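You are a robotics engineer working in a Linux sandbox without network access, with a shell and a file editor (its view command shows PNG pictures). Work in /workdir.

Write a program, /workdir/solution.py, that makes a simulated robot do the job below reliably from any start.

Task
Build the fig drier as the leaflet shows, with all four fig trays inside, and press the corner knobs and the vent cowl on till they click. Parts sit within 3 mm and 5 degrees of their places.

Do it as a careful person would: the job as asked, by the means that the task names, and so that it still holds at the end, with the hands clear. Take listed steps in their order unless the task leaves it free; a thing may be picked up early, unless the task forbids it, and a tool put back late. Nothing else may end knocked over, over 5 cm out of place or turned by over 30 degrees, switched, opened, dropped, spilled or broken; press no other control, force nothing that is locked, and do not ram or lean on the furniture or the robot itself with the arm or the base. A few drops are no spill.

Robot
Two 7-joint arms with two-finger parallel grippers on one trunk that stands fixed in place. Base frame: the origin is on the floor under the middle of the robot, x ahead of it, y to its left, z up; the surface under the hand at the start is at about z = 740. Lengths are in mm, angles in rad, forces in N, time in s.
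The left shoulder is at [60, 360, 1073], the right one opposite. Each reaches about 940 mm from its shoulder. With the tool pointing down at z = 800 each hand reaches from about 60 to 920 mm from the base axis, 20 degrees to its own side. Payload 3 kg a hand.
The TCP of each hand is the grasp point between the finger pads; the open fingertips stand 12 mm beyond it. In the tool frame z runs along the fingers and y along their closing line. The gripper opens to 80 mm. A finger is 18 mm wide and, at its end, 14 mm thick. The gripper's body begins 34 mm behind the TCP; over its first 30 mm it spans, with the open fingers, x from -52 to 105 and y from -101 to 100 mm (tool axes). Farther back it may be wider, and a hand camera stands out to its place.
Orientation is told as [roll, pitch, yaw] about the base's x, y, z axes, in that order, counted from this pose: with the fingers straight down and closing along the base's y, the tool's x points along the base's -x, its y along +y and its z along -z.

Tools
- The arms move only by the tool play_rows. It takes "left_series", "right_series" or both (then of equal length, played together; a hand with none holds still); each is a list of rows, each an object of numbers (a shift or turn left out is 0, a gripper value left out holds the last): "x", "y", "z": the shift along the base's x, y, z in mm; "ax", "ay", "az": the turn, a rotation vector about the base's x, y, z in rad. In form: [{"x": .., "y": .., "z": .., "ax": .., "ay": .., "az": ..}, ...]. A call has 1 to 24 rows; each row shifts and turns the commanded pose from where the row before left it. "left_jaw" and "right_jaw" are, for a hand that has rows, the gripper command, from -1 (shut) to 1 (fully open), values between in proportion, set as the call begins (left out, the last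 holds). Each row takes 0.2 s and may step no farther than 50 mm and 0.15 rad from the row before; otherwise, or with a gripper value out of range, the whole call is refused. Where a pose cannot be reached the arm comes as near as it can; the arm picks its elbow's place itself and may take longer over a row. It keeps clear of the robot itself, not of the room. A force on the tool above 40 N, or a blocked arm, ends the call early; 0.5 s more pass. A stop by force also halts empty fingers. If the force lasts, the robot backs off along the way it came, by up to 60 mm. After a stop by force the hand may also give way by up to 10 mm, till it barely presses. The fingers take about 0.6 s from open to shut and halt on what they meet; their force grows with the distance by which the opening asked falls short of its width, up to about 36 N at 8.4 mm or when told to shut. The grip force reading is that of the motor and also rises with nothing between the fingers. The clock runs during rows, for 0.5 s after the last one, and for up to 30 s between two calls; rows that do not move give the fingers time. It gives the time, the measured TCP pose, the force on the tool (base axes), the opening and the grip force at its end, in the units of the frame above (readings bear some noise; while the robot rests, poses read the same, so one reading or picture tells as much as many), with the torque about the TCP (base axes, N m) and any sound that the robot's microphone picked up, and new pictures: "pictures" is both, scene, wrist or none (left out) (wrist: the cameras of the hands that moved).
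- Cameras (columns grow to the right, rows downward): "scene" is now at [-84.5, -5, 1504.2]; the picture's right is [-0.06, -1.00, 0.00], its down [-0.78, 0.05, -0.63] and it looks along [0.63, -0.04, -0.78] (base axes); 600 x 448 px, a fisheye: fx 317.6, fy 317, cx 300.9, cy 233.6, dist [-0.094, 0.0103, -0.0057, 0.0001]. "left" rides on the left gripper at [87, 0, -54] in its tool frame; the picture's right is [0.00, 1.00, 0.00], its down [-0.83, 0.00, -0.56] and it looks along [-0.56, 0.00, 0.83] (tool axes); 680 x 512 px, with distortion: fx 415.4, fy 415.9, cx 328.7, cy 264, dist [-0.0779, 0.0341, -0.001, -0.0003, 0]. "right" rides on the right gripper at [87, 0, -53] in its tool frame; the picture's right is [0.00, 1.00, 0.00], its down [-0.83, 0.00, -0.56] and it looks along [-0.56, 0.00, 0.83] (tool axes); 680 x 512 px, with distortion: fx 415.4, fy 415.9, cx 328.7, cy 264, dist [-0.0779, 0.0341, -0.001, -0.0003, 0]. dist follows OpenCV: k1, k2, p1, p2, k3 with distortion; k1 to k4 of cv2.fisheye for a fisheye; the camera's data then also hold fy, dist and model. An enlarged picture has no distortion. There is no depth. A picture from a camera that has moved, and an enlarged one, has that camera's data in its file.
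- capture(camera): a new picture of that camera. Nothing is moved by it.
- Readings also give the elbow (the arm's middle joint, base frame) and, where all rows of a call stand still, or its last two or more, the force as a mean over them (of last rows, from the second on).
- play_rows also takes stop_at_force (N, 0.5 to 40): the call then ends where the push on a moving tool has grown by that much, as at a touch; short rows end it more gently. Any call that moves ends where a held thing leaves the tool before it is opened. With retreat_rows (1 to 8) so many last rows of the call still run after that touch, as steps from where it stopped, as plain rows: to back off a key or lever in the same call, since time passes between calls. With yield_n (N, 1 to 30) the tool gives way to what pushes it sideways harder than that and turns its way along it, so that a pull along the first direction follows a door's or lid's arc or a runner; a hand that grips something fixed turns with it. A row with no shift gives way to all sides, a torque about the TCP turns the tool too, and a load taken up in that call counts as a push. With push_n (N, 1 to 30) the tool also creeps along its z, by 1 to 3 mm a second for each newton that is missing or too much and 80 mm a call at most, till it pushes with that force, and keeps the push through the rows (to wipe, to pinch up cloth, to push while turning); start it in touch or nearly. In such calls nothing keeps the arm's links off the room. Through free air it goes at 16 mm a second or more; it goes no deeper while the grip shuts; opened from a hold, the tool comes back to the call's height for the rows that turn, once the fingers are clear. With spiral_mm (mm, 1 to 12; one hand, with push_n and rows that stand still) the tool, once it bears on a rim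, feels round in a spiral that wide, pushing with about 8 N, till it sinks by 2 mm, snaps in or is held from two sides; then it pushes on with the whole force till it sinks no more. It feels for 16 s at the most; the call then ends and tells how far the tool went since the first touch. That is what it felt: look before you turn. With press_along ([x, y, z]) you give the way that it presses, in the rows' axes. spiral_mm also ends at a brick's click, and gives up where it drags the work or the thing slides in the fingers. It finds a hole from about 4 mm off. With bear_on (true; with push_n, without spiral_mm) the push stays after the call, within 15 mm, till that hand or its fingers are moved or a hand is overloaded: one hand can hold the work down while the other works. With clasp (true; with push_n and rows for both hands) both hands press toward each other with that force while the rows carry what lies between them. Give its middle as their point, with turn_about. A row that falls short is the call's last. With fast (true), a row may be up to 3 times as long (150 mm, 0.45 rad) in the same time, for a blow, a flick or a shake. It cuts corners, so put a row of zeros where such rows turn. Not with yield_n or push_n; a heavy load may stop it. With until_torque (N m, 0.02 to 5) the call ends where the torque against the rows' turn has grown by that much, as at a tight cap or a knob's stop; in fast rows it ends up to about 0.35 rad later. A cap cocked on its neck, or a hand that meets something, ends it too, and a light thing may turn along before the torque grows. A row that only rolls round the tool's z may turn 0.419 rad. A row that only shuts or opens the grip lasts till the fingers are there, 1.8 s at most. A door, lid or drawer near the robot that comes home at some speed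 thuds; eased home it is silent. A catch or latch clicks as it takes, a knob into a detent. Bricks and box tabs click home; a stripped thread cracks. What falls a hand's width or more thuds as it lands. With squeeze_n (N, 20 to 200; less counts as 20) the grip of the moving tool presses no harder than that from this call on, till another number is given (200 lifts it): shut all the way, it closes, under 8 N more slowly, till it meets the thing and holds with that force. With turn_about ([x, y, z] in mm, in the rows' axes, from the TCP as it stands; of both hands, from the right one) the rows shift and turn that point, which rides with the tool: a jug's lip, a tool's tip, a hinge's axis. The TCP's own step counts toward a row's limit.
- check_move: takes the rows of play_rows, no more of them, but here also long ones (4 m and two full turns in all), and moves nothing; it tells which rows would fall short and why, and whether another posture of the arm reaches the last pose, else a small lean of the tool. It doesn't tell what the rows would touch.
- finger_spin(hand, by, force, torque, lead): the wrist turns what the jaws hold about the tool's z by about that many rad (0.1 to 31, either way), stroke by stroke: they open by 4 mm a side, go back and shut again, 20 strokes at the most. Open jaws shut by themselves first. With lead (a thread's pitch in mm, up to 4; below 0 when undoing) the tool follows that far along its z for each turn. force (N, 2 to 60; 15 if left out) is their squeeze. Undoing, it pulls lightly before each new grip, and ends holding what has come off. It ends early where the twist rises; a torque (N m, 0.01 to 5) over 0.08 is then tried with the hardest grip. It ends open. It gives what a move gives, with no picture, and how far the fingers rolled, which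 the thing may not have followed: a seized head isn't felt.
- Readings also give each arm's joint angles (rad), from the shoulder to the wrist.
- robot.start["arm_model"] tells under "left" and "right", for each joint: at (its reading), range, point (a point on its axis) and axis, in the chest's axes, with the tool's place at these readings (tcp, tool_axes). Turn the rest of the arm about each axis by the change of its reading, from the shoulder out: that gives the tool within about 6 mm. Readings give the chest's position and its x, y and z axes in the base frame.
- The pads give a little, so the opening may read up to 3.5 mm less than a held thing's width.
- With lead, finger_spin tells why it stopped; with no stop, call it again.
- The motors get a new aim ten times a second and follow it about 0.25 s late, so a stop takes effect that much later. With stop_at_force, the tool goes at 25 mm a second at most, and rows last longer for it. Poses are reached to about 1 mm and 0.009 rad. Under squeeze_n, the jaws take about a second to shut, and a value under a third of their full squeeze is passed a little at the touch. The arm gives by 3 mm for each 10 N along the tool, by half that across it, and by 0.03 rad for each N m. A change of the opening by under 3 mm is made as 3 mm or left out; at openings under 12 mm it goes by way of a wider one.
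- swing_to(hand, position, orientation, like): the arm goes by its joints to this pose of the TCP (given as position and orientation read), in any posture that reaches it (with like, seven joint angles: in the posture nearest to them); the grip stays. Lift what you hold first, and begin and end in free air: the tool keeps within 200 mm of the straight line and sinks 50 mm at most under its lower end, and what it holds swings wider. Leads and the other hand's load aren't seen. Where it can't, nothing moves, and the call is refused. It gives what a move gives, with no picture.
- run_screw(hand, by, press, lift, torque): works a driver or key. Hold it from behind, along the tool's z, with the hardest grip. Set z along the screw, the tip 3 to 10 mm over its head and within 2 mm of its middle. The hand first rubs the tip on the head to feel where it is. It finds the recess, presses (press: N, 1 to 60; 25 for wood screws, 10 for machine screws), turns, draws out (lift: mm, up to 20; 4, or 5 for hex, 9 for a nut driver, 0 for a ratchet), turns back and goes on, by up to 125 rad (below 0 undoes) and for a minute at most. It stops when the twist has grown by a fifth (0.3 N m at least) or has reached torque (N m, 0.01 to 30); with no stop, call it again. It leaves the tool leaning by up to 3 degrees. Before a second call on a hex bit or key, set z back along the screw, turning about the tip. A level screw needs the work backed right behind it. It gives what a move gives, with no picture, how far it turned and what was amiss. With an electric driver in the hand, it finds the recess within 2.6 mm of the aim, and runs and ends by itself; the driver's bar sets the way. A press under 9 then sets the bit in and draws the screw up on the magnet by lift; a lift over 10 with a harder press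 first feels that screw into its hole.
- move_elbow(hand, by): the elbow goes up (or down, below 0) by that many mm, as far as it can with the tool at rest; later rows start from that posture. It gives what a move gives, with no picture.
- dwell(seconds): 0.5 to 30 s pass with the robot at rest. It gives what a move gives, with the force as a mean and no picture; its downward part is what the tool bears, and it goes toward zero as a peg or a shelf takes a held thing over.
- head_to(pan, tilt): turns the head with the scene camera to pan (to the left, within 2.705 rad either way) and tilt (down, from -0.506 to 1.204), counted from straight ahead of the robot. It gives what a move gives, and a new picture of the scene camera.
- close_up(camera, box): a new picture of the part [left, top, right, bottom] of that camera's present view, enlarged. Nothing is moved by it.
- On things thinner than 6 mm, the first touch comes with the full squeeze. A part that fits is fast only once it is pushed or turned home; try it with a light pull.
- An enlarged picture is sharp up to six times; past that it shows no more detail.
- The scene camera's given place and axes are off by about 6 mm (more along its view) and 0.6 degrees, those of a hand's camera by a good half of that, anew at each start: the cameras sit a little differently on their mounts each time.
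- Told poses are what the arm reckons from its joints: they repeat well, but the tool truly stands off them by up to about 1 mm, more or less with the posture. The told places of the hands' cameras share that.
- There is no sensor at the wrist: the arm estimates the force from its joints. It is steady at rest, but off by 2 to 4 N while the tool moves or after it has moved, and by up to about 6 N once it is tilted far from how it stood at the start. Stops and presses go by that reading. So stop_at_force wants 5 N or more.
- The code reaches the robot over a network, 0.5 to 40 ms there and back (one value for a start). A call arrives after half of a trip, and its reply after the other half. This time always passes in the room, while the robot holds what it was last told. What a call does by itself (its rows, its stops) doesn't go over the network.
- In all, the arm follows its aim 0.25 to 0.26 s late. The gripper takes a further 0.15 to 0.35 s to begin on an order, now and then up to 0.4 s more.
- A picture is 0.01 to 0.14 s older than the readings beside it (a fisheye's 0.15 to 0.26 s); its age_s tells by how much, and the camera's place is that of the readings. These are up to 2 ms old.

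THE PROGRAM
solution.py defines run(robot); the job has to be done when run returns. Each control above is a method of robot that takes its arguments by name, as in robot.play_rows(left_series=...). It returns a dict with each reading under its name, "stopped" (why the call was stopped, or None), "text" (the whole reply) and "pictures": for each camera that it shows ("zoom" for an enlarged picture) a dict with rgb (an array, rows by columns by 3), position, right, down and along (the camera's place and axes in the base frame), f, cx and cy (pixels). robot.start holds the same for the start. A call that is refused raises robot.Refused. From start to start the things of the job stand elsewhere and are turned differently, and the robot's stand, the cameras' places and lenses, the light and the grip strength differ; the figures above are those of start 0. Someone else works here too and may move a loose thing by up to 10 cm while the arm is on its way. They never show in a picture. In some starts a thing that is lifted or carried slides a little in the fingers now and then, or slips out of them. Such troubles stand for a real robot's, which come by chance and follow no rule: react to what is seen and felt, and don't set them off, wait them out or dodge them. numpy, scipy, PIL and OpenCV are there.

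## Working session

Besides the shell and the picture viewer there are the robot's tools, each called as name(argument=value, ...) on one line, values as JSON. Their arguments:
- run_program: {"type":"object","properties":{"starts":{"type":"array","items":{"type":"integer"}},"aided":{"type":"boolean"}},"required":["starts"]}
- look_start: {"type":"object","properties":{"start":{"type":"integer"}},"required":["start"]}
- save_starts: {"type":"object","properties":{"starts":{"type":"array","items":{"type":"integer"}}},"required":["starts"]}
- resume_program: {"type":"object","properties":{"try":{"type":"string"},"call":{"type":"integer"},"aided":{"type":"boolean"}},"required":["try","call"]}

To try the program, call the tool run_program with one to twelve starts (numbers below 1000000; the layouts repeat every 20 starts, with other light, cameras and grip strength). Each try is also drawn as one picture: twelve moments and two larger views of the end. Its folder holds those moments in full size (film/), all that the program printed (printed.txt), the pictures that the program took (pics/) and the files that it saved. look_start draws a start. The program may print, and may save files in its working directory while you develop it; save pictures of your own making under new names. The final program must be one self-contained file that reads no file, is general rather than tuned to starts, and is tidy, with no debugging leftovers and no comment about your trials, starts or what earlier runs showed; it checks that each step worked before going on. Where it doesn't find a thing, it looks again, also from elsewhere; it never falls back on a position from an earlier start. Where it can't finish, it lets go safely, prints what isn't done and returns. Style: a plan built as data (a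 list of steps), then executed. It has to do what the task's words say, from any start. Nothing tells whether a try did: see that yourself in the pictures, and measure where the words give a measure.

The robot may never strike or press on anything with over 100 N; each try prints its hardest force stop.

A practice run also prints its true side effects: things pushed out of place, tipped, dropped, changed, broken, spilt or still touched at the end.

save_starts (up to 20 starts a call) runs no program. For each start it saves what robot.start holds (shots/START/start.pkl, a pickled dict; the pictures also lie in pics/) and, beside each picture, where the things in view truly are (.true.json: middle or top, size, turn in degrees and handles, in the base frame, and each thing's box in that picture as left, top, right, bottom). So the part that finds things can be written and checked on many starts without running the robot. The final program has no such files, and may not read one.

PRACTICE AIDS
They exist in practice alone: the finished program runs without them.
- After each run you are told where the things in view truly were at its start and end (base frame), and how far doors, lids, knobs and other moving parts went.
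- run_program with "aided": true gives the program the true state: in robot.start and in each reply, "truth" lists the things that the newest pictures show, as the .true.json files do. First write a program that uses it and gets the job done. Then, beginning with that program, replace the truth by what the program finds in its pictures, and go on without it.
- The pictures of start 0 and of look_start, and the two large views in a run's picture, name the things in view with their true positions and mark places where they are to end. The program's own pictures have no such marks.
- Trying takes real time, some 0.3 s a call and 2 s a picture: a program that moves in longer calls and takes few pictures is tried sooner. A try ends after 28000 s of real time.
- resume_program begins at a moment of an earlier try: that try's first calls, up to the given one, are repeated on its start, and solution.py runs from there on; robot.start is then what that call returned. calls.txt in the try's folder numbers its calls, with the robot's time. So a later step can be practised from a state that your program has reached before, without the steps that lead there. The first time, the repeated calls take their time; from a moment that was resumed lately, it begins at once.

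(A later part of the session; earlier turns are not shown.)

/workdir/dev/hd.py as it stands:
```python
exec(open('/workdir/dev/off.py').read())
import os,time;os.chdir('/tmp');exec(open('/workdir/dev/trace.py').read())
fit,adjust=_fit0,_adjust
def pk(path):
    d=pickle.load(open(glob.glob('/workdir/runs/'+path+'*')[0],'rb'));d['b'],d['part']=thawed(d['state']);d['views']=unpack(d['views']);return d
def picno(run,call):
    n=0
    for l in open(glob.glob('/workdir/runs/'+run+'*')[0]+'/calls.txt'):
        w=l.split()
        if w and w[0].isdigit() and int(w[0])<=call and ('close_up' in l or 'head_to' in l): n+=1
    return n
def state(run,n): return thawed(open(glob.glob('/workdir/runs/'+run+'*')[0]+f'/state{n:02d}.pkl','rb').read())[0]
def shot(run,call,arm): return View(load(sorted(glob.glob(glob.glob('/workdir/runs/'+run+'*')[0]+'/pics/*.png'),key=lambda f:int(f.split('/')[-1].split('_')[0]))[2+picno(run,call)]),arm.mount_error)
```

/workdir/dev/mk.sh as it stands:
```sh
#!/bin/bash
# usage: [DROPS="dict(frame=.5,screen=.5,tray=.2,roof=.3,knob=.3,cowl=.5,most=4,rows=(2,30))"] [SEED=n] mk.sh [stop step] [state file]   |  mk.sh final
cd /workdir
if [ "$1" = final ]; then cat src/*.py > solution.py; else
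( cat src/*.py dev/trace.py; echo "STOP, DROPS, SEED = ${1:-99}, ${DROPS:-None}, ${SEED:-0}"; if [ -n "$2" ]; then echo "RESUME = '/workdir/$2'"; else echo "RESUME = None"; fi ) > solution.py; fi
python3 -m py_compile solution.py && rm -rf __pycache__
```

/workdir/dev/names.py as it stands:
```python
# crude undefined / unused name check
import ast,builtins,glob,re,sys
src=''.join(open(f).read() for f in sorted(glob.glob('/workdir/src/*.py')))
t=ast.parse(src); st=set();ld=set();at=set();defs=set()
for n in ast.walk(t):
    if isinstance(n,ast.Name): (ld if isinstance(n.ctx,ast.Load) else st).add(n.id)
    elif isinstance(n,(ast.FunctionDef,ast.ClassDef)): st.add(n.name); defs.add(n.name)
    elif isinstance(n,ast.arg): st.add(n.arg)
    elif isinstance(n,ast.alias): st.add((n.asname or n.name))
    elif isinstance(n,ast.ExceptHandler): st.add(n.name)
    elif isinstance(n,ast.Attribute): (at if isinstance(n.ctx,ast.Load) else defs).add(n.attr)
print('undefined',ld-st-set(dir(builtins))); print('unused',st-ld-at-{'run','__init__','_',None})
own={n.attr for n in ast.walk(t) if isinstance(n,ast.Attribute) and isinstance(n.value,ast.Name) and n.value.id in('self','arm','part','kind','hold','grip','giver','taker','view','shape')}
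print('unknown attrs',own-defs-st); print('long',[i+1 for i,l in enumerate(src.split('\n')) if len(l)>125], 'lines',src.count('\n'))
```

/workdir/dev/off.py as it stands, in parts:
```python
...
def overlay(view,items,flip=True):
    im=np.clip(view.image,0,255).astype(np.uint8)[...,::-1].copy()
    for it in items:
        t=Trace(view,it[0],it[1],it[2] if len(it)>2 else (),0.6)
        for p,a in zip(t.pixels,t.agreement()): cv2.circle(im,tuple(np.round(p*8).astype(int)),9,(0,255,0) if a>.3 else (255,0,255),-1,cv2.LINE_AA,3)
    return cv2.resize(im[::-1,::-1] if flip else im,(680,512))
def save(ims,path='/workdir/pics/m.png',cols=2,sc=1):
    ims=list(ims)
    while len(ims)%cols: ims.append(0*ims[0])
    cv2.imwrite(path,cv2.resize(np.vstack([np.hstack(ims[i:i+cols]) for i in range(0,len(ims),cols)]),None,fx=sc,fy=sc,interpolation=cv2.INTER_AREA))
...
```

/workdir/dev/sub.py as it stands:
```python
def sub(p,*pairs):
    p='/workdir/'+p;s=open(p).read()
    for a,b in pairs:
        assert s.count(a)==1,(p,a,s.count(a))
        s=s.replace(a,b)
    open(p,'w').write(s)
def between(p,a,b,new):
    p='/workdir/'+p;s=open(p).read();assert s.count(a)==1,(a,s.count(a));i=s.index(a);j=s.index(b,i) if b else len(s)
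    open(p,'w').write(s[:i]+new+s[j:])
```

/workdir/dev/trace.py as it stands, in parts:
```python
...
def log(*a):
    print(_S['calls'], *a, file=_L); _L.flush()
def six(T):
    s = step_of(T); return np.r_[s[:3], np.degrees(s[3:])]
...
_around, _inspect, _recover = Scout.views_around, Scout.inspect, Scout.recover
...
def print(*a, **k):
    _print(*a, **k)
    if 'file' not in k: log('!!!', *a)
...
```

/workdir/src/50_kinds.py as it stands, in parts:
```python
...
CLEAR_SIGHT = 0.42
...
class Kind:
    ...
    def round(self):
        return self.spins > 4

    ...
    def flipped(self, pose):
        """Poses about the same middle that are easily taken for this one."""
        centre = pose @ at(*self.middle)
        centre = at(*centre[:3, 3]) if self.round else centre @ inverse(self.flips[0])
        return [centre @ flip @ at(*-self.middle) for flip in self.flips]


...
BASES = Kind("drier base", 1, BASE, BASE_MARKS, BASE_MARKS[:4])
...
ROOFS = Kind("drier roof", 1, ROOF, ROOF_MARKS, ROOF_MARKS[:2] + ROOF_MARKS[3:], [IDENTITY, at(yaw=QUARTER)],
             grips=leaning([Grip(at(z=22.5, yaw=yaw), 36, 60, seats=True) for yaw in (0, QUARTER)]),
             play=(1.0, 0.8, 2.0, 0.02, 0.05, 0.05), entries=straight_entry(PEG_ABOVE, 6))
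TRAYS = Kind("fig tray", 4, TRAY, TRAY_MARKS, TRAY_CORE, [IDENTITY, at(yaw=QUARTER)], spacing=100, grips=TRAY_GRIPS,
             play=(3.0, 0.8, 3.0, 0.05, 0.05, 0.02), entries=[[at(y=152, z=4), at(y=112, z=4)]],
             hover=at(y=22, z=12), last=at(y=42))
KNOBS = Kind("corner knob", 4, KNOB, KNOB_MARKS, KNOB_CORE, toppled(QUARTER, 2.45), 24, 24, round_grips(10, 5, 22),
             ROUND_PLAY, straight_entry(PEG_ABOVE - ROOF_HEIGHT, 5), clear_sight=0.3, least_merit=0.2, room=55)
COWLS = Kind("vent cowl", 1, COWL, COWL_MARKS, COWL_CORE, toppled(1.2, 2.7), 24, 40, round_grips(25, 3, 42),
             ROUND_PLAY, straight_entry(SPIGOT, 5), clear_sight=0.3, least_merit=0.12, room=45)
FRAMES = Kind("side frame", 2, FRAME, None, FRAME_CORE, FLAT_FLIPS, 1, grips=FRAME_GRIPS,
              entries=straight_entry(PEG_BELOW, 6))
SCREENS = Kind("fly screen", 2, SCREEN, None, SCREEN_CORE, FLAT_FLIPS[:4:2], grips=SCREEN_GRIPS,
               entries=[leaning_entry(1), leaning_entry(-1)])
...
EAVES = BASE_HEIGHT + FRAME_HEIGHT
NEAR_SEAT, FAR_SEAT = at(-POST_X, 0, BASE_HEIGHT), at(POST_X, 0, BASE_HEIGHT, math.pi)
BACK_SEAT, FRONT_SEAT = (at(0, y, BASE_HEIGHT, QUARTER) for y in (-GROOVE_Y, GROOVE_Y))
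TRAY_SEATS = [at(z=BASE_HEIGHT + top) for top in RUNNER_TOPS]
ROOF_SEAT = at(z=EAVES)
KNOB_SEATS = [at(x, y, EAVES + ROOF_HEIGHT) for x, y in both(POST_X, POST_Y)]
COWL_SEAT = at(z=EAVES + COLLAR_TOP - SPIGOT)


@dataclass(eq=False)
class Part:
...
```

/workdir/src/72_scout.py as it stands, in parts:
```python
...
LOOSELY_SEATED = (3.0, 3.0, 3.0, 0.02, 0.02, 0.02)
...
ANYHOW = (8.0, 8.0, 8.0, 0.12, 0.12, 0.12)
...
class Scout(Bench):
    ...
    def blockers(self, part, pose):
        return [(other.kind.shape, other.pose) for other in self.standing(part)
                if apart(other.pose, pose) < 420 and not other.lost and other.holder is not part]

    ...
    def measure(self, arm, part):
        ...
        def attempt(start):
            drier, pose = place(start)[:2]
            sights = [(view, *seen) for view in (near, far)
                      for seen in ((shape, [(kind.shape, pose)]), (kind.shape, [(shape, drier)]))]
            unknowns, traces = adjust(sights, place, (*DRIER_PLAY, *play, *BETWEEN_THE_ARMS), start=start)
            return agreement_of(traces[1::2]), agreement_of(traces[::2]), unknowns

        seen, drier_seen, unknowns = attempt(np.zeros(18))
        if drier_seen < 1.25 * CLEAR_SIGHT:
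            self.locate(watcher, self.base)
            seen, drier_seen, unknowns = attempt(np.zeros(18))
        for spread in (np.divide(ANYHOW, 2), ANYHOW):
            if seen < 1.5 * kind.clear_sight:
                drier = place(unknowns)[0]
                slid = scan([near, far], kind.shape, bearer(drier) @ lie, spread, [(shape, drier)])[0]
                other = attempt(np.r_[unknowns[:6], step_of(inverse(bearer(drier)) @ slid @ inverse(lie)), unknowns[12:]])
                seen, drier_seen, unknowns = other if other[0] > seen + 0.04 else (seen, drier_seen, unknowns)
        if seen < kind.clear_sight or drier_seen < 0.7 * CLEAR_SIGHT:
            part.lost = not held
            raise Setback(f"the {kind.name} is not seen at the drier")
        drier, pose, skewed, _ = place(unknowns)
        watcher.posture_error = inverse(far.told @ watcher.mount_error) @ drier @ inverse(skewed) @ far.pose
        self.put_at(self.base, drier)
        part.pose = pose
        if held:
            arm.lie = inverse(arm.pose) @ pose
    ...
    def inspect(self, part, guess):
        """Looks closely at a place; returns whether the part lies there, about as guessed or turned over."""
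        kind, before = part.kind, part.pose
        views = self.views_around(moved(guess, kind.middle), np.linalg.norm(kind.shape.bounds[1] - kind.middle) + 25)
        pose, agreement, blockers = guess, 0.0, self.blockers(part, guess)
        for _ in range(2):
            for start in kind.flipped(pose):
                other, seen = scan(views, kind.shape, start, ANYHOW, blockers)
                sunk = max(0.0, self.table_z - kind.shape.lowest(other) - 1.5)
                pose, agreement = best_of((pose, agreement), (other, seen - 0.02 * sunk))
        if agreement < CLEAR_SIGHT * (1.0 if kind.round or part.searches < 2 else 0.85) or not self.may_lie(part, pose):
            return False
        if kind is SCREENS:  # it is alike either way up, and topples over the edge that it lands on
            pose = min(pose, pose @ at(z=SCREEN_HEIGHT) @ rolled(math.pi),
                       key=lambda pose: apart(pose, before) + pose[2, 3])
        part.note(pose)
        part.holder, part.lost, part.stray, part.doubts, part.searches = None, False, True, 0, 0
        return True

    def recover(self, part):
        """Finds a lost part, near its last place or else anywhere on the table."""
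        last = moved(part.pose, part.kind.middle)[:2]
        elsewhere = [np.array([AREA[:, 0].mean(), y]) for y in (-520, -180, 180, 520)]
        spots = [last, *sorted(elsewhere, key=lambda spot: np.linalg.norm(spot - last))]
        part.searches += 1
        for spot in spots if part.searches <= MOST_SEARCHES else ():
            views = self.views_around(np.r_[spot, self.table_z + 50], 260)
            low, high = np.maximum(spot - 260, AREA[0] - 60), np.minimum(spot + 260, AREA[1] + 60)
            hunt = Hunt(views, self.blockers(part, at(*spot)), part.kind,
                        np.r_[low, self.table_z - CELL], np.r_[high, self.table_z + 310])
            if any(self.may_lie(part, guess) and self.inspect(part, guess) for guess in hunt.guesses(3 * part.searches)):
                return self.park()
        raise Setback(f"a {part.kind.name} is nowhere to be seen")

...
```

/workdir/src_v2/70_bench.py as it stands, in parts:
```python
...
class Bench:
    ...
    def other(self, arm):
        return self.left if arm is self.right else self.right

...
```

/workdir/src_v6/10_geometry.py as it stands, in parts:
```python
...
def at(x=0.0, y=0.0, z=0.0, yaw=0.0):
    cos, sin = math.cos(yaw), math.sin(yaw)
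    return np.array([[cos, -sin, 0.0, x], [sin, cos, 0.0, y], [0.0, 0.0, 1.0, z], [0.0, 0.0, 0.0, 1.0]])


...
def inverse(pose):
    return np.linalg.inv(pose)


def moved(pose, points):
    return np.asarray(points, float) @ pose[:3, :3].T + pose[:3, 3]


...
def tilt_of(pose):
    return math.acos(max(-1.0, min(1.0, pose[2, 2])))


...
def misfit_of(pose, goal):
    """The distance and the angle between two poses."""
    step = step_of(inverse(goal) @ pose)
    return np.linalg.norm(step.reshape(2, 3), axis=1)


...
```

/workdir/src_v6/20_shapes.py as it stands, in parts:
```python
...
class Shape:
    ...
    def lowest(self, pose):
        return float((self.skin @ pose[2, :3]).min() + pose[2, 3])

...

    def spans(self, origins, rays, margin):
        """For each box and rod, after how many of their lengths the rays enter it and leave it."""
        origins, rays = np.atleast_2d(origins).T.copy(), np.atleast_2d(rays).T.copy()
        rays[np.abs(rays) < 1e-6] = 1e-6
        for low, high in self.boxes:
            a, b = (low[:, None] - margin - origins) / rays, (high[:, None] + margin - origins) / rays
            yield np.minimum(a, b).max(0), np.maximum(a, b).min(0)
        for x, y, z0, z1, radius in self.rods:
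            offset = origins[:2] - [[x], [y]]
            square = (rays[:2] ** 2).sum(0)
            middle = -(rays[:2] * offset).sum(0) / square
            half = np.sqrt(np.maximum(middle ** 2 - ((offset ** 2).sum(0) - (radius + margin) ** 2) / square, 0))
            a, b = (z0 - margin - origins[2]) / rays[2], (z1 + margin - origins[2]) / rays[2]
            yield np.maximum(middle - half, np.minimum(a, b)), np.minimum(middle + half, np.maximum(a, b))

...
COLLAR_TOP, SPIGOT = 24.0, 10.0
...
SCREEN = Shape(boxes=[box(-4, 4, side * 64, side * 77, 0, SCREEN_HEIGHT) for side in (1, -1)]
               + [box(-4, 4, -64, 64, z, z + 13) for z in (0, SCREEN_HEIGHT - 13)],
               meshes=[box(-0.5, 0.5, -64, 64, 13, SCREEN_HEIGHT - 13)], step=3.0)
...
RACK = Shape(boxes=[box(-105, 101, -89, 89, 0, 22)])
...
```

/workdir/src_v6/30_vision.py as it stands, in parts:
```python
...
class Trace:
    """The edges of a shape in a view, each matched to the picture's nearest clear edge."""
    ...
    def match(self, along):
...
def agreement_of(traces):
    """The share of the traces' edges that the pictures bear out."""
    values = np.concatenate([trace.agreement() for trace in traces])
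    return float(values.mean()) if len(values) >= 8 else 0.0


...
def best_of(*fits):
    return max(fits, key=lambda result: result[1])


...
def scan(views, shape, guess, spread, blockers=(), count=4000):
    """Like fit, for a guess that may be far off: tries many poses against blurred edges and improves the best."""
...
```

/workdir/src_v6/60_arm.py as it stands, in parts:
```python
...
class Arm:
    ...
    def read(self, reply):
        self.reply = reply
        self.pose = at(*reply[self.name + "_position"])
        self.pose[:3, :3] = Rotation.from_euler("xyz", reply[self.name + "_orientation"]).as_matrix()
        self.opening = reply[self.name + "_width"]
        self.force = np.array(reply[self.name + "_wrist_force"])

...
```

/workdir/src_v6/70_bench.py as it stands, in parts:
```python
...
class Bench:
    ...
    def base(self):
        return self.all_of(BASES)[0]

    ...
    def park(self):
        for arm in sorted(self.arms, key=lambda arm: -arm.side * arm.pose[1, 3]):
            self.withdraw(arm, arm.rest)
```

```bash
cd /workdir; cp -r src src_v7; python3 - <<'E'
exec(open('dev/sub.py').read())
sub('src/20_shapes.py',('''    def spans(self, origins, rays, margin):''','''    def share_of(self, points):
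        """The share of the points that lies well within the boxes."""
        return float(np.any([((points > low + 1.5) & (points < high - 1.5)).all(1) for low, high in self.boxes], axis=0).mean())

    def spans(self, origins, rays, margin):'''))
sub('src/72_scout.py',('''            return agreement_of(traces[1::2]), agreement_of(traces[::2]), unknowns
''','''            drier, pose = place(unknowns)[:2]
            buried = shape.share_of(moved(inverse(drier) @ pose, kind.shape.points))
            return agreement_of(traces[1::2]) - buried, agreement_of(traces[::2]), unknowns
'''),
('''            if seen < 1.5 * kind.clear_sight:
''','''            if seen < (1.5 if held else 1.2) * kind.clear_sight:
'''),
('''                seen, drier_seen, unknowns = other if other[0] > seen + 0.04 else (seen, drier_seen, unknowns)
''','''                if other[0] > seen + (0.04 if held else 0.1):
                    seen, drier_seen, unknowns = other
'''),
('''                pose, agreement = best_of((pose, agreement), (other, seen - 0.02 * sunk))
''','''                buried = sum(shape.share_of(moved(inverse(place) @ other, kind.shape.points))
                             for shape, place in blockers if shape is not RACK)
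                pose, agreement = best_of((pose, agreement), (other, seen - 0.02 * sunk - buried))
'''))
E
cat dev/off.py; cat dev/m3.py; ls runs/040*/ | grep pkl; grep -n "inspect\|!!!" runs/040*/log.txt | cut -c1-220 | head -20
```

```text
import glob,json,sys
for f in sorted(glob.glob('/workdir/src/*.py')): exec(compile(open(f).read(),f,'exec'))
np.set_printoptions(precision=2,suppress=True,linewidth=170)
def load(path):
    path=path[:-4] if path.endswith('.png') else path
    p=json.load(open(path+'.json')); p['rgb']=cv2.imread(path+'.png')[...,::-1].copy()
    for k in ('position','right','down','along'): p[k]=np.array(p[k],float)
    return p
def overlay(view,items,flip=True):
    im=np.clip(view.image,0,255).astype(np.uint8)[...,::-1].copy()
    for it in items:
        t=Trace(view,it[0],it[1],it[2] if len(it)>2 else (),0.6)
        for p,a in zip(t.pixels,t.agreement()): cv2.circle(im,tuple(np.round(p*8).astype(int)),9,(0,255,0) if a>.3 else (255,0,255),-1,cv2.LINE_AA,3)
    return cv2.resize(im[::-1,::-1] if flip else im,(680,512))
def save(ims,path='/workdir/pics/m.png',cols=2,sc=1):
    ims=list(ims)
    while len(ims)%cols: ims.append(0*ims[0])
    cv2.imwrite(path,cv2.resize(np.vstack([np.hstack(ims[i:i+cols]) for i in range(0,len(ims),cols)]),None,fx=sc,fy=sc,interpolation=cv2.INTER_AREA))
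def six(T): return np.r_[T[:3,3],np.degrees(Rotation.from_matrix(T[:3,:3]).as_rotvec())]
exec(open('/workdir/dev/off.py').read())
import pickle
st=pickle.load(open('runs/011_start0/state08.pkl','rb'))
me=st['left']['mount_error']
R='runs/011_start0/pics/'
WALLS=Shape(boxes=TRAY.boxes[:4],meshes=TRAY.boxes[4:],step=2)
for ids,g in (((218,221),at(615.6,155.4,740,np.radians(94.7))),((261,264),None),((298,301),None)):
    vs=[View(load(R+f'{i}_zoom.png'),me) for i in ids]
    if g is None: g=search(vs[:1],TRAYS,*AREA,740)[0][0]
    pose,q=fit(vs,WALLS,g,(6,6,.5,.002,.002,.06))
    print(six(pose),q)
    sc={(r,z):np.concatenate([Trace(v,Shape(rings=[(x,y,z,r) for x,y in FIGS]),pose,[(WALLS,pose)],0.6).agreement() for v in vs]).mean() for r in np.arange(14.5,17,.25) for z in np.arange(12,18,.5)}
    print([(float(k[0]),float(k[1]),round(float(v),2)) for k,v in sorted(sc.items(),key=lambda e:-e[1])[:4]])
# screen bars
me=st['left']['mount_error']
fs=sorted(glob.glob(R+'*_zoom.png'))
v=View(load(R+'201_zoom.png'),me)
pose,q=fit([v],SCREEN,motion([688.5,-129.6,945.5,0,0,np.radians(95.4)]),(3,3,3,.01,.01,.01)); print(six(pose),q)
for name,mk in (('side',lambda w:Shape(boxes=[box(-4,4,s*77,s*(77-w),20,120) for s in (1,-1)],step=2)),('top',lambda w:Shape(boxes=[box(-4,4,-60,60,140-w,140)],step=2)),('bot',lambda w:Shape(boxes=[box(-4,4,-60,60,0,w)],step=2))):
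    print(name,[(float(w),round(float(Trace(v,mk(w),pose,(),0.6).agreement().mean()),2)) for w in np.arange(10,18,1.0)])
found0742.pkl
found0775.pkl
found0808.pkl
found0841.pkl
found0874.pkl
found0907.pkl
found0940.pkl
found0993.pkl
hunt0673.pkl
hunt0709.pkl
hunt0758.pkl
hunt0791.pkl
hunt0824.pkl
hunt0857.pkl
hunt0890.pkl
hunt0923.pkl
hunt0956.pkl
insp0688.pkl
insp0696.pkl
insp0725.pkl
insp0740.pkl
insp0773.pkl
insp0806.pkl
insp0839.pkl
insp0872.pkl
insp0905.pkl
insp0938.pkl
insp0971.pkl
insp0981.pkl
insp0989.pkl
lost0656.pkl
lost0742.pkl
lost0775.pkl
lost0808.pkl
lost0841.pkl
lost0874.pkl
lost0907.pkl
lost0940.pkl
measures.pkl
state14.pkl
48:646 !!! slide the front screen down: the fly screen does not sit in its place
60:656 !!! slide the front screen down: the fingers missed the fly screen
80:688   views inspect 7 from call 673 [606.2 16.4 825.3]
81:688 !!! inspect fly screen False q [38.5 38.3 36.4 34.6] mid [606.6 13.6 821.5] tilt 90 true [623.0, 19.0] z758.0 yaw86.0 tilt0 20s
86:696   views inspect 4 from call 688 [789.8 -157.2 788.3]
87:696 !!! inspect fly screen False q [19.3 17.6 14.5 13.8] mid [794.0 -157.4 785.2] tilt 77 true [758.0, 10.0] z758.0 yaw86.0 tilt0 12s
106:725   views inspect 7 from call 709 [581.7 18.0 833.1]
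107:725 !!! inspect fly screen False q [21.5 21.2 21.0 19.9] mid [578.0 8.4 831.7] tilt 90 true [623.0, 19.0] z758.0 yaw86.0 tilt0 21s
116:740   views inspect 7 from call 725 [621.1 18.4 830.5]
117:740 !!! inspect fly screen True q [50.1 46.7 46.4 38.7] mid [621.5 20.0 820.4] tilt 91 true [623.0, 19.0] z758.0 yaw86.0 tilt0 20s
120:742 !!! slide the front screen down: no fly screen can be reached
139:773   views inspect 7 from call 758 [622.0 17.7 827.4]
140:773 !!! inspect fly screen True q [44.7 44.4 43.6 41.8] mid [621.0 16.1 820.1] tilt 90 true [623.0, 19.0] z758.0 yaw86.0 tilt0 19s
143:775 !!! slide the front screen down: no fly screen can be reached
162:806   views inspect 7 from call 791 [622.3 17.9 829.4]
163:806 !!! inspect fly screen True q [56.0 47.7 47.2 43.5] mid [621.8 20.7 821.0] tilt 90 true [623.0, 19.0] z758.0 yaw86.0 tilt0 18s
166:808 !!! slide the front screen down: no fly screen can be reached
185:839   views inspect 7 from call 824 [622.3 18.8 829.1]
186:839 !!! inspect fly screen True q [49.1 47.5 45.9 45.3] mid [621.4 27.6 821.0] tilt 90 true [623.0, 19.0] z758.0 yaw86.0 tilt0 19s
189:841 !!! slide the front screen down: no fly screen can be reached
```

```bash
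cd /workdir; cat > dev/i1.py <<'E'
exec(open('/workdir/dev/hd.py').read())
for name in sys.argv[1:]:
    d=pk(name); b,part=d['b'],d['part']; b.views_around=lambda *a:d['views']
    t=time.time(); before=part.pose
    ok=_inspect(b,part,d['guess'])
    print(name,ok,'on base',six(inverse(b.base.pose)@part.pose),'before',six(inverse(b.base.pose)@before),'%.0fs'%(time.time()-t),flush=True)
E
(OMP_NUM_THREADS=1 python3 dev/i1.py 040_start112/insp0688 040_start112/insp0740 040_start112/insp0773 &  OMP_NUM_THREADS=1 python3 dev/i1.py 040_start112/insp0725 040_start112/insp0806 040_start112/insp0839; wait)
```

```text
040_start112/insp0688 False on base [12.25 73.57 17.15  1.55 -3.49 90.17] before [12.25 73.57 17.15  1.55 -3.49 90.17] 6s
040_start112/insp0725 False on base [12.25 73.57 17.15  1.55 -3.49 90.17] before [12.25 73.57 17.15  1.55 -3.49 90.17] 6s
040_start112/insp0740 False on base [12.25 73.57 17.15  1.55 -3.49 90.17] before [12.25 73.57 17.15  1.55 -3.49 90.17] 5s
040_start112/insp0806 True on base [-0.   67.65 17.1  -0.52  0.59 89.85] before [ 68.13  70.16  79.35 -68.61 -69.79  68.37] 6s
040_start112/insp0773 False on base [ 71.95  70.37  80.26 -69.11 -70.2   68.66] before [ 71.95  70.37  80.26 -69.11 -70.2   68.66] 5s
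040_start112/insp0839 False on base [ 72.74  69.62  80.19 -69.16 -69.38  68.93] before [ 72.74  69.62  80.19 -69.16 -69.38  68.93] 5s
```

```bash
cd /workdir; python3 - <<'E'
exec(open('dev/sub.py').read())
sub('src/50_kinds.py',('''COWL_SEAT = at(z=EAVES + COLLAR_TOP - SPIGOT)
''','''COWL_SEAT = at(z=EAVES + COLLAR_TOP - SPIGOT)
SEATS = {FRAMES: [NEAR_SEAT, FAR_SEAT], SCREENS: [BACK_SEAT, FRONT_SEAT], TRAYS: TRAY_SEATS, ROOFS: [ROOF_SEAT],
         KNOBS: KNOB_SEATS, COWLS: [COWL_SEAT], BASES: []}
'''))
sub('src/72_scout.py',('''        """Finds a lost part, near its last place or else anywhere on the table."""
''','''        """Finds a lost part: in the seat that it was at, near its last place or else anywhere on the table."""
        for pose in (self.base.pose @ seat for seat in SEATS[part.kind]):
            if misfit_of(part.pose, pose)[0] < 20 and not part.searches and self.inspect(part, pose):
                return self.park()
'''))
E
cat > dev/i2.py <<'E'
exec(open('/workdir/dev/hd.py').read())
for name in sys.argv[1:]:
    d=pk(name); b,part=d['b'],d['part']; b.views_around=lambda *a:d['views']
    t=time.time(); before=part.pose
    ok=_inspect(b,part,b.base.pose@FRONT_SEAT)
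    print(name,ok,'on base',six(inverse(b.base.pose)@part.pose),'%.0fs'%(time.time()-t),flush=True)
E
(OMP_NUM_THREADS=1 python3 dev/i2.py 040_start112/insp0688 040_start112/insp0740 040_start112/insp0773 &  OMP_NUM_THREADS=1 python3 dev/i2.py 040_start112/insp0725 040_start112/insp0806 040_start112/insp0839; wait)
```

```text
040_start112/insp0725 True on base [ 0.38 67.53 16.51 -0.79  0.09 90.15] 5s
040_start112/insp0688 False on base [12.25 73.57 17.15  1.55 -3.49 90.17] 5s
040_start112/insp0806 False on base [ 68.13  70.16  79.35 -68.61 -69.79  68.37] 5s
040_start112/insp0740 False on base [12.25 73.57 17.15  1.55 -3.49 90.17] 5s
040_start112/insp0773 False on base [ 71.95  70.37  80.26 -69.11 -70.2   68.66] 5s
040_start112/insp0839 True on base [-0.49 62.57 17.19 -2.29  2.3  89.88] 5s
```

```bash
cd /workdir; cat > dev/i3.py <<'E'
exec(open('/workdir/dev/hd.py').read())
for name in sys.argv[1:]:
    d=pk(name); b,part=d['b'],d['part']
    g=b.base.pose@FRONT_SEAT; bl=b.blockers(part,g)
    pose,q=fit(d['views'],SCREEN,g,LOOSELY_SEATED,bl)
    print(name,q,six(inverse(b.base.pose)@pose),[round(agreement_of([Trace(v,SCREEN,pose,bl,0.6)]),2) for v in d['views']],flush=True)
save([overlay(v,[(SCREEN,pose,bl)]) for v in d['views']],cols=3,sc=0.7)
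E
OMP_NUM_THREADS=1 python3 dev/i3.py 040_start112/insp0688 040_start112/insp0740 040_start112/insp0773  040_start112/insp0725 040_start112/insp0806
```

```text
040_start112/insp0688 0.46576476097106934 [ 0.78 68.16 15.79 -0.31  0.02 89.59] [0.17, 0.19, 0.59, 0.51, 0.55, 0.57, 0.43]
040_start112/insp0740 0.48714423179626465 [ 0.41 67.95 16.95 -0.41  0.47 89.81] [0.49, 0.65, 0.58, 0.6, 0.53, 0.27, 0.2]
040_start112/insp0773 0.4941418170928955 [ 0.07 67.65 16.21 -0.43  0.32 89.96] [0.19, 0.1, 0.56, 0.63, 0.7, 0.58, 0.43]
040_start112/insp0725 0.47008323669433594 [ 0.32 67.57 17.   -0.35  0.76 89.61] [0.25, 0.23, 0.58, 0.65, 0.54, 0.45, 0.41]
040_start112/insp0806 0.5392818450927734 [-0.02 67.65 17.1  -0.51  0.59 89.86] [0.28, 0.27, 0.66, 0.68, 0.62, 0.48, 0.5]
```

```bash
cd /workdir; python3 - <<'E'
exec(open('dev/sub.py').read())
between('src/72_scout.py','''        pose, agreement, blockers = guess, 0.0, self.blockers(part, guess)
''','''        if agreement < CLEAR_SIGHT * (1.0 if kind.round''','''        blockers = self.blockers(part, guess)

        def rated(pose, agreement):
            sunk = max(0.0, self.table_z - kind.shape.lowest(pose) - 1.5)
            buried = sum(shape.share_of(moved(inverse(place) @ pose, kind.shape.points))
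                         for shape, place in blockers if shape is not RACK)
            return pose, agreement - 0.02 * sunk - buried

        pose, agreement = rated(*fit(views, kind.shape, guess, LOOSELY_SEATED, blockers))
        for _ in range(2):
            pose, agreement = best_of((pose, agreement), *(rated(*scan(views, kind.shape, start, ANYHOW, blockers))
                                                           for start in kind.flipped(pose)))
''')
E
(OMP_NUM_THREADS=1 python3 dev/i2.py 040_start112/insp0688 040_start112/insp0740 040_start112/insp0773 &  OMP_NUM_THREADS=1 python3 dev/i2.py 040_start112/insp0725 040_start112/insp0806 040_start112/insp0839; wait); ls runs/03[4-8]*/insp*.pkl | wc -l;  grep -h "inspect" runs/03[4-8]*/log.txt | grep '!!!' | cut -c1-170 | head -50
```

```text
040_start112/insp0725 True on base [ 0.32 67.57 17.   -0.35  0.76 89.61] 6s
040_start112/insp0688 False on base [12.25 73.57 17.15  1.55 -3.49 90.17] 6s
040_start112/insp0740 True on base [ 0.41 67.95 16.95 -0.41  0.47 89.81] 6s
040_start112/insp0806 True on base [-0.02 67.65 17.1  -0.51  0.59 89.86] 6s
040_start112/insp0773 True on base [-0.09 67.72 16.88 -0.43  0.56 89.84] 6s
040_start112/insp0839 True on base [-0.17 67.58 17.16 -0.7   0.5  89.92] 6s
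224
121 !!! inspect side frame True q [57.7 57.7 48.6 47.9] mid [648.1 -78.9 772.5] tilt 99 true [648.0, -80.0] z737.0 yaw7.0 tilt99 37s
165 !!! inspect side frame True q [61.1 61.0 45.6 45.5] mid [651.0 -80.1 772.5] tilt 100 true [651.0, -81.0] z737.0 yaw7.0 tilt100 38s
297 !!! inspect side frame True q [76.7 76.6 53.8 53.8] mid [840.9 -368.3 840.1] tilt 12 true [841.0, -369.0] z747.0 yaw-88.0 tilt12 24s
377 !!! inspect fly screen True q [60.7 60.5 56.5 56.3] mid [758.6 -194.5 807.1] tilt 93 true [766.0, -195.0] z740.0 yaw3.0 tilt3 18s
191 !!! inspect fly screen True q [47.6 46.9 41.2 38.7] mid [797.0 -69.6 759.7] tilt 87 true [797.0, -71.0] z740.0 yaw82.0 tilt92 20s
223 !!! inspect fly screen True q [67.4 67.3 59.0 52.3] mid [834.0 -178.4 813.5] tilt 0 true [834.0, -180.0] z745.0 yaw0.0 tilt0 13s
190 !!! inspect side frame True q [61.1 49.7 49.5 46.6] mid [597.9 30.9 833.1] tilt 0 true [599.0, 32.0] z744.0 yaw-92.0 tilt0 45s
298 !!! inspect fly screen True q [56.2 55.7 55.0 48.0] mid [659.8 105.4 829.3] tilt 0 true [661.0, 106.0] z758.0 yaw87.0 tilt0 33s
206 !!! inspect fly screen False q [70.0 69.1 68.7 44.2] mid [827.8 -179.7 807.1] tilt 90 true [835.0, -180.0] z745.0 yaw0.0 tilt0 16s
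218 !!! inspect fly screen True q [56.1 55.5 51.5 51.5] mid [646.5 -14.1 827.0] tilt 1 true [647.0, -16.0] z758.0 yaw0.0 tilt0 23s
116 !!! inspect side frame False q [17.8 17.3 16.8 16.6] mid [674.3 -201.4 813.4] tilt 93 true [835.0, -236.0] z748.0 yaw90.0 tilt0 43s
130 !!! inspect side frame False q [18.9 17.9 17.7 17.3] mid [706.1 -183.8 806.1] tilt 72 true [835.0, -236.0] z748.0 yaw90.0 tilt0 49s
149 !!! inspect side frame False q [23.6 19.8 19.8 18.7] mid [655.7 -165.1 786.1] tilt 90 true [835.0, -236.0] z748.0 yaw90.0 tilt0 57s
172 !!! inspect side frame False q [22.2 19.6 17.9 17.4] mid [701.4 -309.6 846.4] tilt 92 true [835.0, -236.0] z748.0 yaw90.0 tilt0 31s
181 !!! inspect side frame False q [20.8 20.7 20.4 20.3] mid [699.4 -288.5 907.6] tilt 28 true [835.0, -236.0] z748.0 yaw90.0 tilt0 32s
192 !!! inspect side frame False q [17.5 17.0 16.7 16.5] mid [686.1 -292.3 860.6] tilt 15 true [835.0, -236.0] z748.0 yaw90.0 tilt0 36s
218 !!! inspect side frame False q [39.8 38.4 30.9 27.2] mid [668.2 -79.2 723.3] tilt 91 true [835.0, -236.0] z748.0 yaw90.0 tilt0 36s
229 !!! inspect side frame False q [24.7 22.8 21.2 18.7] mid [653.2 -47.1 780.1] tilt 90 true [835.0, -236.0] z748.0 yaw90.0 tilt0 41s
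249 !!! inspect side frame False q [21.6 21.0 19.7 19.1] mid [656.2 -2.2 752.4] tilt 92 true [835.0, -236.0] z748.0 yaw90.0 tilt0 31s
260 !!! inspect side frame False q [22.8 21.0 17.0 16.7] mid [653.2 9.1 779.5] tilt 89 true [835.0, -236.0] z748.0 yaw90.0 tilt0 36s
279 !!! inspect side frame False q [23.7 22.0 21.6 21.1] mid [621.7 279.6 893.5] tilt 103 true [835.0, -236.0] z748.0 yaw90.0 tilt0 28s
290 !!! inspect side frame False q [24.6 23.9 22.1 22.0] mid [644.7 348.2 890.3] tilt 103 true [835.0, -236.0] z748.0 yaw90.0 tilt0 36s
300 !!! inspect side frame False q [25.3 25.2 24.2 23.9] mid [649.7 319.7 929.6] tilt 88 true [835.0, -236.0] z748.0 yaw90.0 tilt0 34s
321 !!! inspect side frame False q [18.0 17.5 17.4 17.1] mid [711.2 -204.4 814.3] tilt 94 true [835.0, -236.0] z748.0 yaw90.0 tilt0 41s
337 !!! inspect side frame False q [18.2 17.2 17.0 16.5] mid [664.1 -165.1 779.3] tilt 129 true [835.0, -236.0] z748.0 yaw90.0 tilt0 50s
356 !!! inspect side frame False q [20.5 19.8 19.6 19.6] mid [676.6 -271.8 873.3] tilt 90 true [835.0, -236.0] z748.0 yaw90.0 tilt0 28s
365 !!! inspect side frame False q [22.6 21.9 21.5 21.4] mid [733.4 -293.0 915.2] tilt 153 true [835.0, -236.0] z748.0 yaw90.0 tilt0 30s
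376 !!! inspect side frame False q [33.7 17.8 17.7 17.5] mid [659.7 -276.7 873.9] tilt 88 true [835.0, -236.0] z748.0 yaw90.0 tilt0 34s
402 !!! inspect side frame False q [20.3 19.7 19.6 18.8] mid [653.4 -70.4 780.2] tilt 89 true [835.0, -236.0] z748.0 yaw90.0 tilt0 38s
413 !!! inspect side frame False q [17.5 17.1 16.3 16.1] mid [646.7 -23.3 775.0] tilt 90 true [835.0, -236.0] z748.0 yaw90.0 tilt0 36s
433 !!! inspect side frame False q [24.8 19.6 18.2 17.1] mid [655.4 -10.8 758.2] tilt 109 true [835.0, -236.0] z748.0 yaw90.0 tilt0 31s
453 !!! inspect side frame False q [21.7 21.7 20.9 20.7] mid [628.9 325.0 904.5] tilt 72 true [835.0, -236.0] z748.0 yaw90.0 tilt0 30s
466 !!! inspect side frame False q [24.1 23.5 23.4 23.4] mid [645.7 297.1 902.8] tilt 90 true [835.0, -236.0] z748.0 yaw90.0 tilt0 40s
475 !!! inspect side frame False q [25.6 24.2 24.2 23.5] mid [699.4 322.7 909.4] tilt 48 true [835.0, -236.0] z748.0 yaw90.0 tilt0 33s
498 !!! inspect side frame False q [19.2 18.8 18.5 18.2] mid [689.7 -170.5 798.6] tilt 138 true [835.0, -236.0] z748.0 yaw90.0 tilt0 47s
512 !!! inspect side frame False q [18.6 18.3 17.4 16.8] mid [688.5 -196.2 822.4] tilt 112 true [835.0, -236.0] z748.0 yaw90.0 tilt0 48s
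526 !!! inspect side frame False q [32.6 31.1 28.5 26.0] mid [909.1 -734.0 799.2] tilt 100 true [1004.0, -300.0] z729.0 yaw51.0 tilt103 24s
534 !!! inspect side frame False q [22.4 21.4 20.8 20.6] mid [710.4 -290.8 899.0] tilt 6 true [835.0, -236.0] z748.0 yaw90.0 tilt0 34s
543 !!! inspect side frame False q [20.9 20.3 20.3 20.2] mid [679.6 -266.9 882.3] tilt 82 true [835.0, -236.0] z748.0 yaw90.0 tilt0 34s
570 !!! inspect side frame False q [40.6 37.6 27.0 26.2] mid [665.9 -93.2 733.9] tilt 95 true [835.0, -236.0] z748.0 yaw90.0 tilt0 36s
581 !!! inspect side frame False q [22.6 22.1 19.5 18.9] mid [652.9 -53.3 765.4] tilt 92 true [835.0, -236.0] z748.0 yaw90.0 tilt0 41s
601 !!! inspect side frame False q [26.0 24.2 22.8 20.0] mid [652.6 -25.3 745.9] tilt 90 true [835.0, -236.0] z748.0 yaw90.0 tilt0 35s
621 !!! inspect side frame False q [23.7 22.9 22.0 21.9] mid [628.0 291.8 897.7] tilt 81 true [835.0, -236.0] z748.0 yaw90.0 tilt0 34s
630 !!! inspect side frame False q [27.6 25.3 24.4 22.9] mid [660.3 305.6 880.7] tilt 138 true [835.0, -236.0] z748.0 yaw90.0 tilt0 36s
640 !!! inspect side frame False q [27.0 24.7 24.3 24.2] mid [672.7 315.2 940.4] tilt 126 true [835.0, -236.0] z748.0 yaw90.0 tilt0 35s
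663 !!! inspect side frame False q [18.0 17.4 17.4 16.4] mid [676.4 -184.7 797.8] tilt 89 true [835.0, -236.0] z748.0 yaw90.0 tilt0 44s
681 !!! inspect side frame False q [18.4 17.0 16.9 16.8] mid [685.8 -154.3 758.5] tilt 122 true [835.0, -236.0] z748.0 yaw90.0 tilt0 55s
700 !!! inspect side frame False q [23.1 22.9 22.7 21.7] mid [688.3 -264.7 872.1] tilt 91 true [835.0, -236.0] z748.0 yaw90.0 tilt0 27s
709 !!! inspect side frame False q [21.2 21.1 21.1 20.9] mid [722.4 -288.6 889.3] tilt 30 true [835.0, -236.0] z748.0 yaw90.0 tilt0 31s
714 !!! inspect side frame True q [45.0 27.8 26.7 26.2] mid [898.6 -728.0 782.9] tilt 76 true [1004.0, -300.0] z729.0 yaw51.0 tilt103 29s
```

```bash
cd /workdir; cat > dev/i4.py <<'E'
exec(open('/workdir/dev/hd.py').read())
import re
k=0
for f in sorted(glob.glob('/workdir/runs/03[3-9]*/log.txt')):
    for l in open(f):
        m=re.match(r'(\d+) !!! inspect (\w+ \w+) True q \[([\d.]+).*mid \[(.*?)\] tilt (\d+) (.*) \d+s',l)
        if m:
            k+=1
            if k%2!=int(sys.argv[1]): continue
            name=f.split('/')[-2]+'/insp%04d'%int(m[1])
            try: d=pk(name)
            except Exception as e: print(name,'ERR',e); continue
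            b,part=d['b'],d['part']; b.views_around=lambda *a:d['views']
            if not hasattr(part,'searches'): part.searches=1
            g=d['guess']
            if g is None or np.shape(g)!=(4,4): continue
            ok=_inspect(b,part,g)
            print(name,m[2],ok,'q',m[3],'dmid',np.round(moved(part.pose,part.kind.middle)-np.array(m[4].split(),float)),'tilt %.0f'%np.degrees(tilt_of(part.pose)),'was',m[5],flush=True)
E
(OMP_NUM_THREADS=1 python3 dev/i4.py 0 &  OMP_NUM_THREADS=1 python3 dev/i4.py 1; wait) 2>&1 | sort | cut -c1-150 | head -60
```

```text
033_start10/insp0281 fig tray True q 50.9 dmid [0. 0. 0.] tilt 0 was 0
033_start15/insp0234 fig tray True q 65.4 dmid [-0. -0. -0.] tilt 0 was 0
033_start9/insp0070 fig tray True q 61.6 dmid [-0. -0. -0.] tilt 0 was 0
033_start9/insp0097 fig tray True q 60.7 dmid [0. 0. 0.] tilt 0 was 0
034_start0/insp0121 side frame True q 57.7 dmid [ 0. -0. -0.] tilt 99 was 99
034_start0/insp0165 side frame True q 61.1 dmid [-0. -0.  0.] tilt 100 was 100
034_start0/insp0297 side frame True q 76.7 dmid [-0. -0.  0.] tilt 12 was 12
034_start0/insp0377 fly screen True q 60.7 dmid [7. 1. 7.] tilt 3 was 93
034_start13/insp0191 fly screen True q 47.6 dmid [-0. -0. -0.] tilt 87 was 87
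034_start13/insp0223 fly screen True q 67.4 dmid [0. 0. 0.] tilt 0 was 0
034_start17/insp0190 side frame True q 61.1 dmid [ 0.  0. -0.] tilt 0 was 0
034_start17/insp0298 fly screen True q 56.2 dmid [ 1. -2. -0.] tilt 1 was 0
034_start18/insp0218 fly screen True q 56.1 dmid [ 0.  2. -0.] tilt 2 was 1
034_start19/insp0714 side frame False q 45.0 dmid [-84. 377. 209.] tilt 0 was 76
034_start19/insp0773 side frame False q 42.2 dmid [-10.   4.   6.] tilt 76 was 92
034_start19/insp0804 side frame False q 44.9 dmid [-130.   42.  200.] tilt 0 was 147
034_start9/insp0194 side frame True q 61.7 dmid [-0. -0. -0.] tilt 0 was 0
034_start9/insp0307 fly screen True q 53.6 dmid [-0. -0. -0.] tilt 101 was 101
034_start9/insp0419 fly screen True q 49.7 dmid [ 8. -6. -2.] tilt 103 was 67
034_start9/insp0469 fly screen True q 47.3 dmid [ 9. -5. -4.] tilt 89 was 56
034_start9/insp0522 fly screen False q 43.8 dmid [-16.   1.  30.] tilt 56 was 57
034_start9/insp0573 fly screen True q 47.6 dmid [-0.  0. -0.] tilt 68 was 68
034_start9/insp0621 fly screen True q 45.5 dmid [0. 0. 0.] tilt 92 was 92
034_start9/insp0678 fly screen True q 46.9 dmid [-0.  0. -0.] tilt 106 was 106
034_start9/insp0728 fly screen True q 44.5 dmid [0. 0. 0.] tilt 100 was 100
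034_start9/insp0772 fly screen True q 46.6 dmid [-0. -0.  0.] tilt 100 was 100
034_start9/insp0818 fly screen True q 42.8 dmid [-0.  0.  0.] tilt 99 was 100
035_start9/insp0420 fly screen True q 44.1 dmid [-0. -0. -0.] tilt 90 was 90
035_start9/insp0479 fly screen True q 49.3 dmid [-0.  0. -0.] tilt 93 was 93
035_start9/insp0522 fly screen True q 45.7 dmid [-0. -0.  0.] tilt 93 was 93
035_start9/insp0570 fly screen True q 45.7 dmid [0. 0. 0.] tilt 92 was 92
035_start9/insp0619 fly screen True q 46.1 dmid [ 0. -0. -0.] tilt 92 was 92
035_start9/insp0722 fly screen True q 51.0 dmid [ 0. -0.  0.] tilt 99 was 99
035_start9/insp0764 fly screen True q 46.2 dmid [-1.  0. -0.] tilt 99 was 98
036_start20/insp0160 corner knob True q 50.4 dmid [-0. -0.  0.] tilt 1 was 0
036_start22/insp0221 fig tray True q 60.3 dmid [ 0. -0.  0.] tilt 0 was 0
036_start23/insp0402 drier roof True q 83.2 dmid [-0.  0.  0.] tilt 0 was 0
036_start24/insp0101 side frame True q 72.5 dmid [ 0. -0.  0.] tilt 0 was 0
036_start24/insp0942 vent cowl False q 49.6 dmid [-372. -903.  -93.] tilt 0 was 92
036_start24/insp0965 vent cowl False q 50.1 dmid [-16. 265.  84.] tilt 92 was 88
036_start25/insp0111 side frame True q 60.7 dmid [0. 0. 0.] tilt 0 was 0
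036_start25/insp0188 side frame True q 65.4 dmid [ 0. -0.  0.] tilt 0 was 0
036_start26/insp0204 fig tray True q 62.5 dmid [ 0. -0.  0.] tilt 9 was 9
036_start26/insp0333 fig tray True q 57.6 dmid [ 0.  0. -0.] tilt 0 was 0
036_start31/insp0145 corner knob True q 46.0 dmid [-0. -0.  0.] tilt 0 was 1
036_start32/insp0127 fig tray True q 52.9 dmid [-0.  0.  0.] tilt 0 was 0
036_start32/insp0589 corner knob True q 59.1 dmid [-0.  0.  1.] tilt 3 was 1
036_start32/insp0612 corner knob True q 65.3 dmid [-0. -0.  4.] tilt 0 was 178
037_start24/insp0534 vent cowl True q 70.6 dmid [-0. -0. -0.] tilt 0 was 0
037_start31/insp0365 fly screen True q 59.1 dmid [ 0. -0.  0.] tilt 3 was 3
037_start32/insp0130 fig tray True q 47.2 dmid [ 0.  0. -0.] tilt 0 was 0
037_start32/insp0170 fig tray True q 43.1 dmid [ 0. -0. -0.] tilt 0 was 0
037_start32/insp0645 corner knob True q 64.6 dmid [-0. -0.  4.] tilt 1 was 179
037_start33/insp0158 side frame True q 58.2 dmid [ 0. -0. -0.] tilt 0 was 0
037_start37/insp0209 side frame True q 64.6 dmid [ 0. -0.  0.] tilt 0 was 0
037_start39/insp0284 fig tray True q 50.7 dmid [ 0. -0. -0.] tilt 0 was 0
038_start112/insp0176 fly screen True q 67.7 dmid [7. 0. 7.] tilt 0 was 0
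038_start112/insp0440 fig tray True q 53.7 dmid [ 0. -0.  0.] tilt 0 was 0
038_start112/insp0595 fly screen True q 48.0 dmid [-0.  0.  0.] tilt 97 was 98
038_start32/insp0535 corner knob True q 67.9 dmid [ 0. -0.  4.] tilt 1 was 1
```

```bash
cd /workdir; python3 dev/names.py | head -20; dev/mk.sh; cat dev/sum.sh
```

```text
undefined set()
unused {'__post_init__'}
unknown attrs set()
long [174, 1279, 1845, 1905] lines 2238
#!/bin/bash
# sum.sh runprefix : one line per run plus setbacks
for d in /workdir/runs/$1*; do echo "== $(basename $d) $(grep '=====' $d/log.txt | tail -1)"; grep -E '!!!|STOP stopped|HEARD' $d/log.txt | grep -v "'snap')\]" | sed -E 's/^([0-9]+ [^ ]+) .*(STOP|HEARD)/\1 \2/' | cut -c1-${W:-200} | head -${N:-12}; done
```

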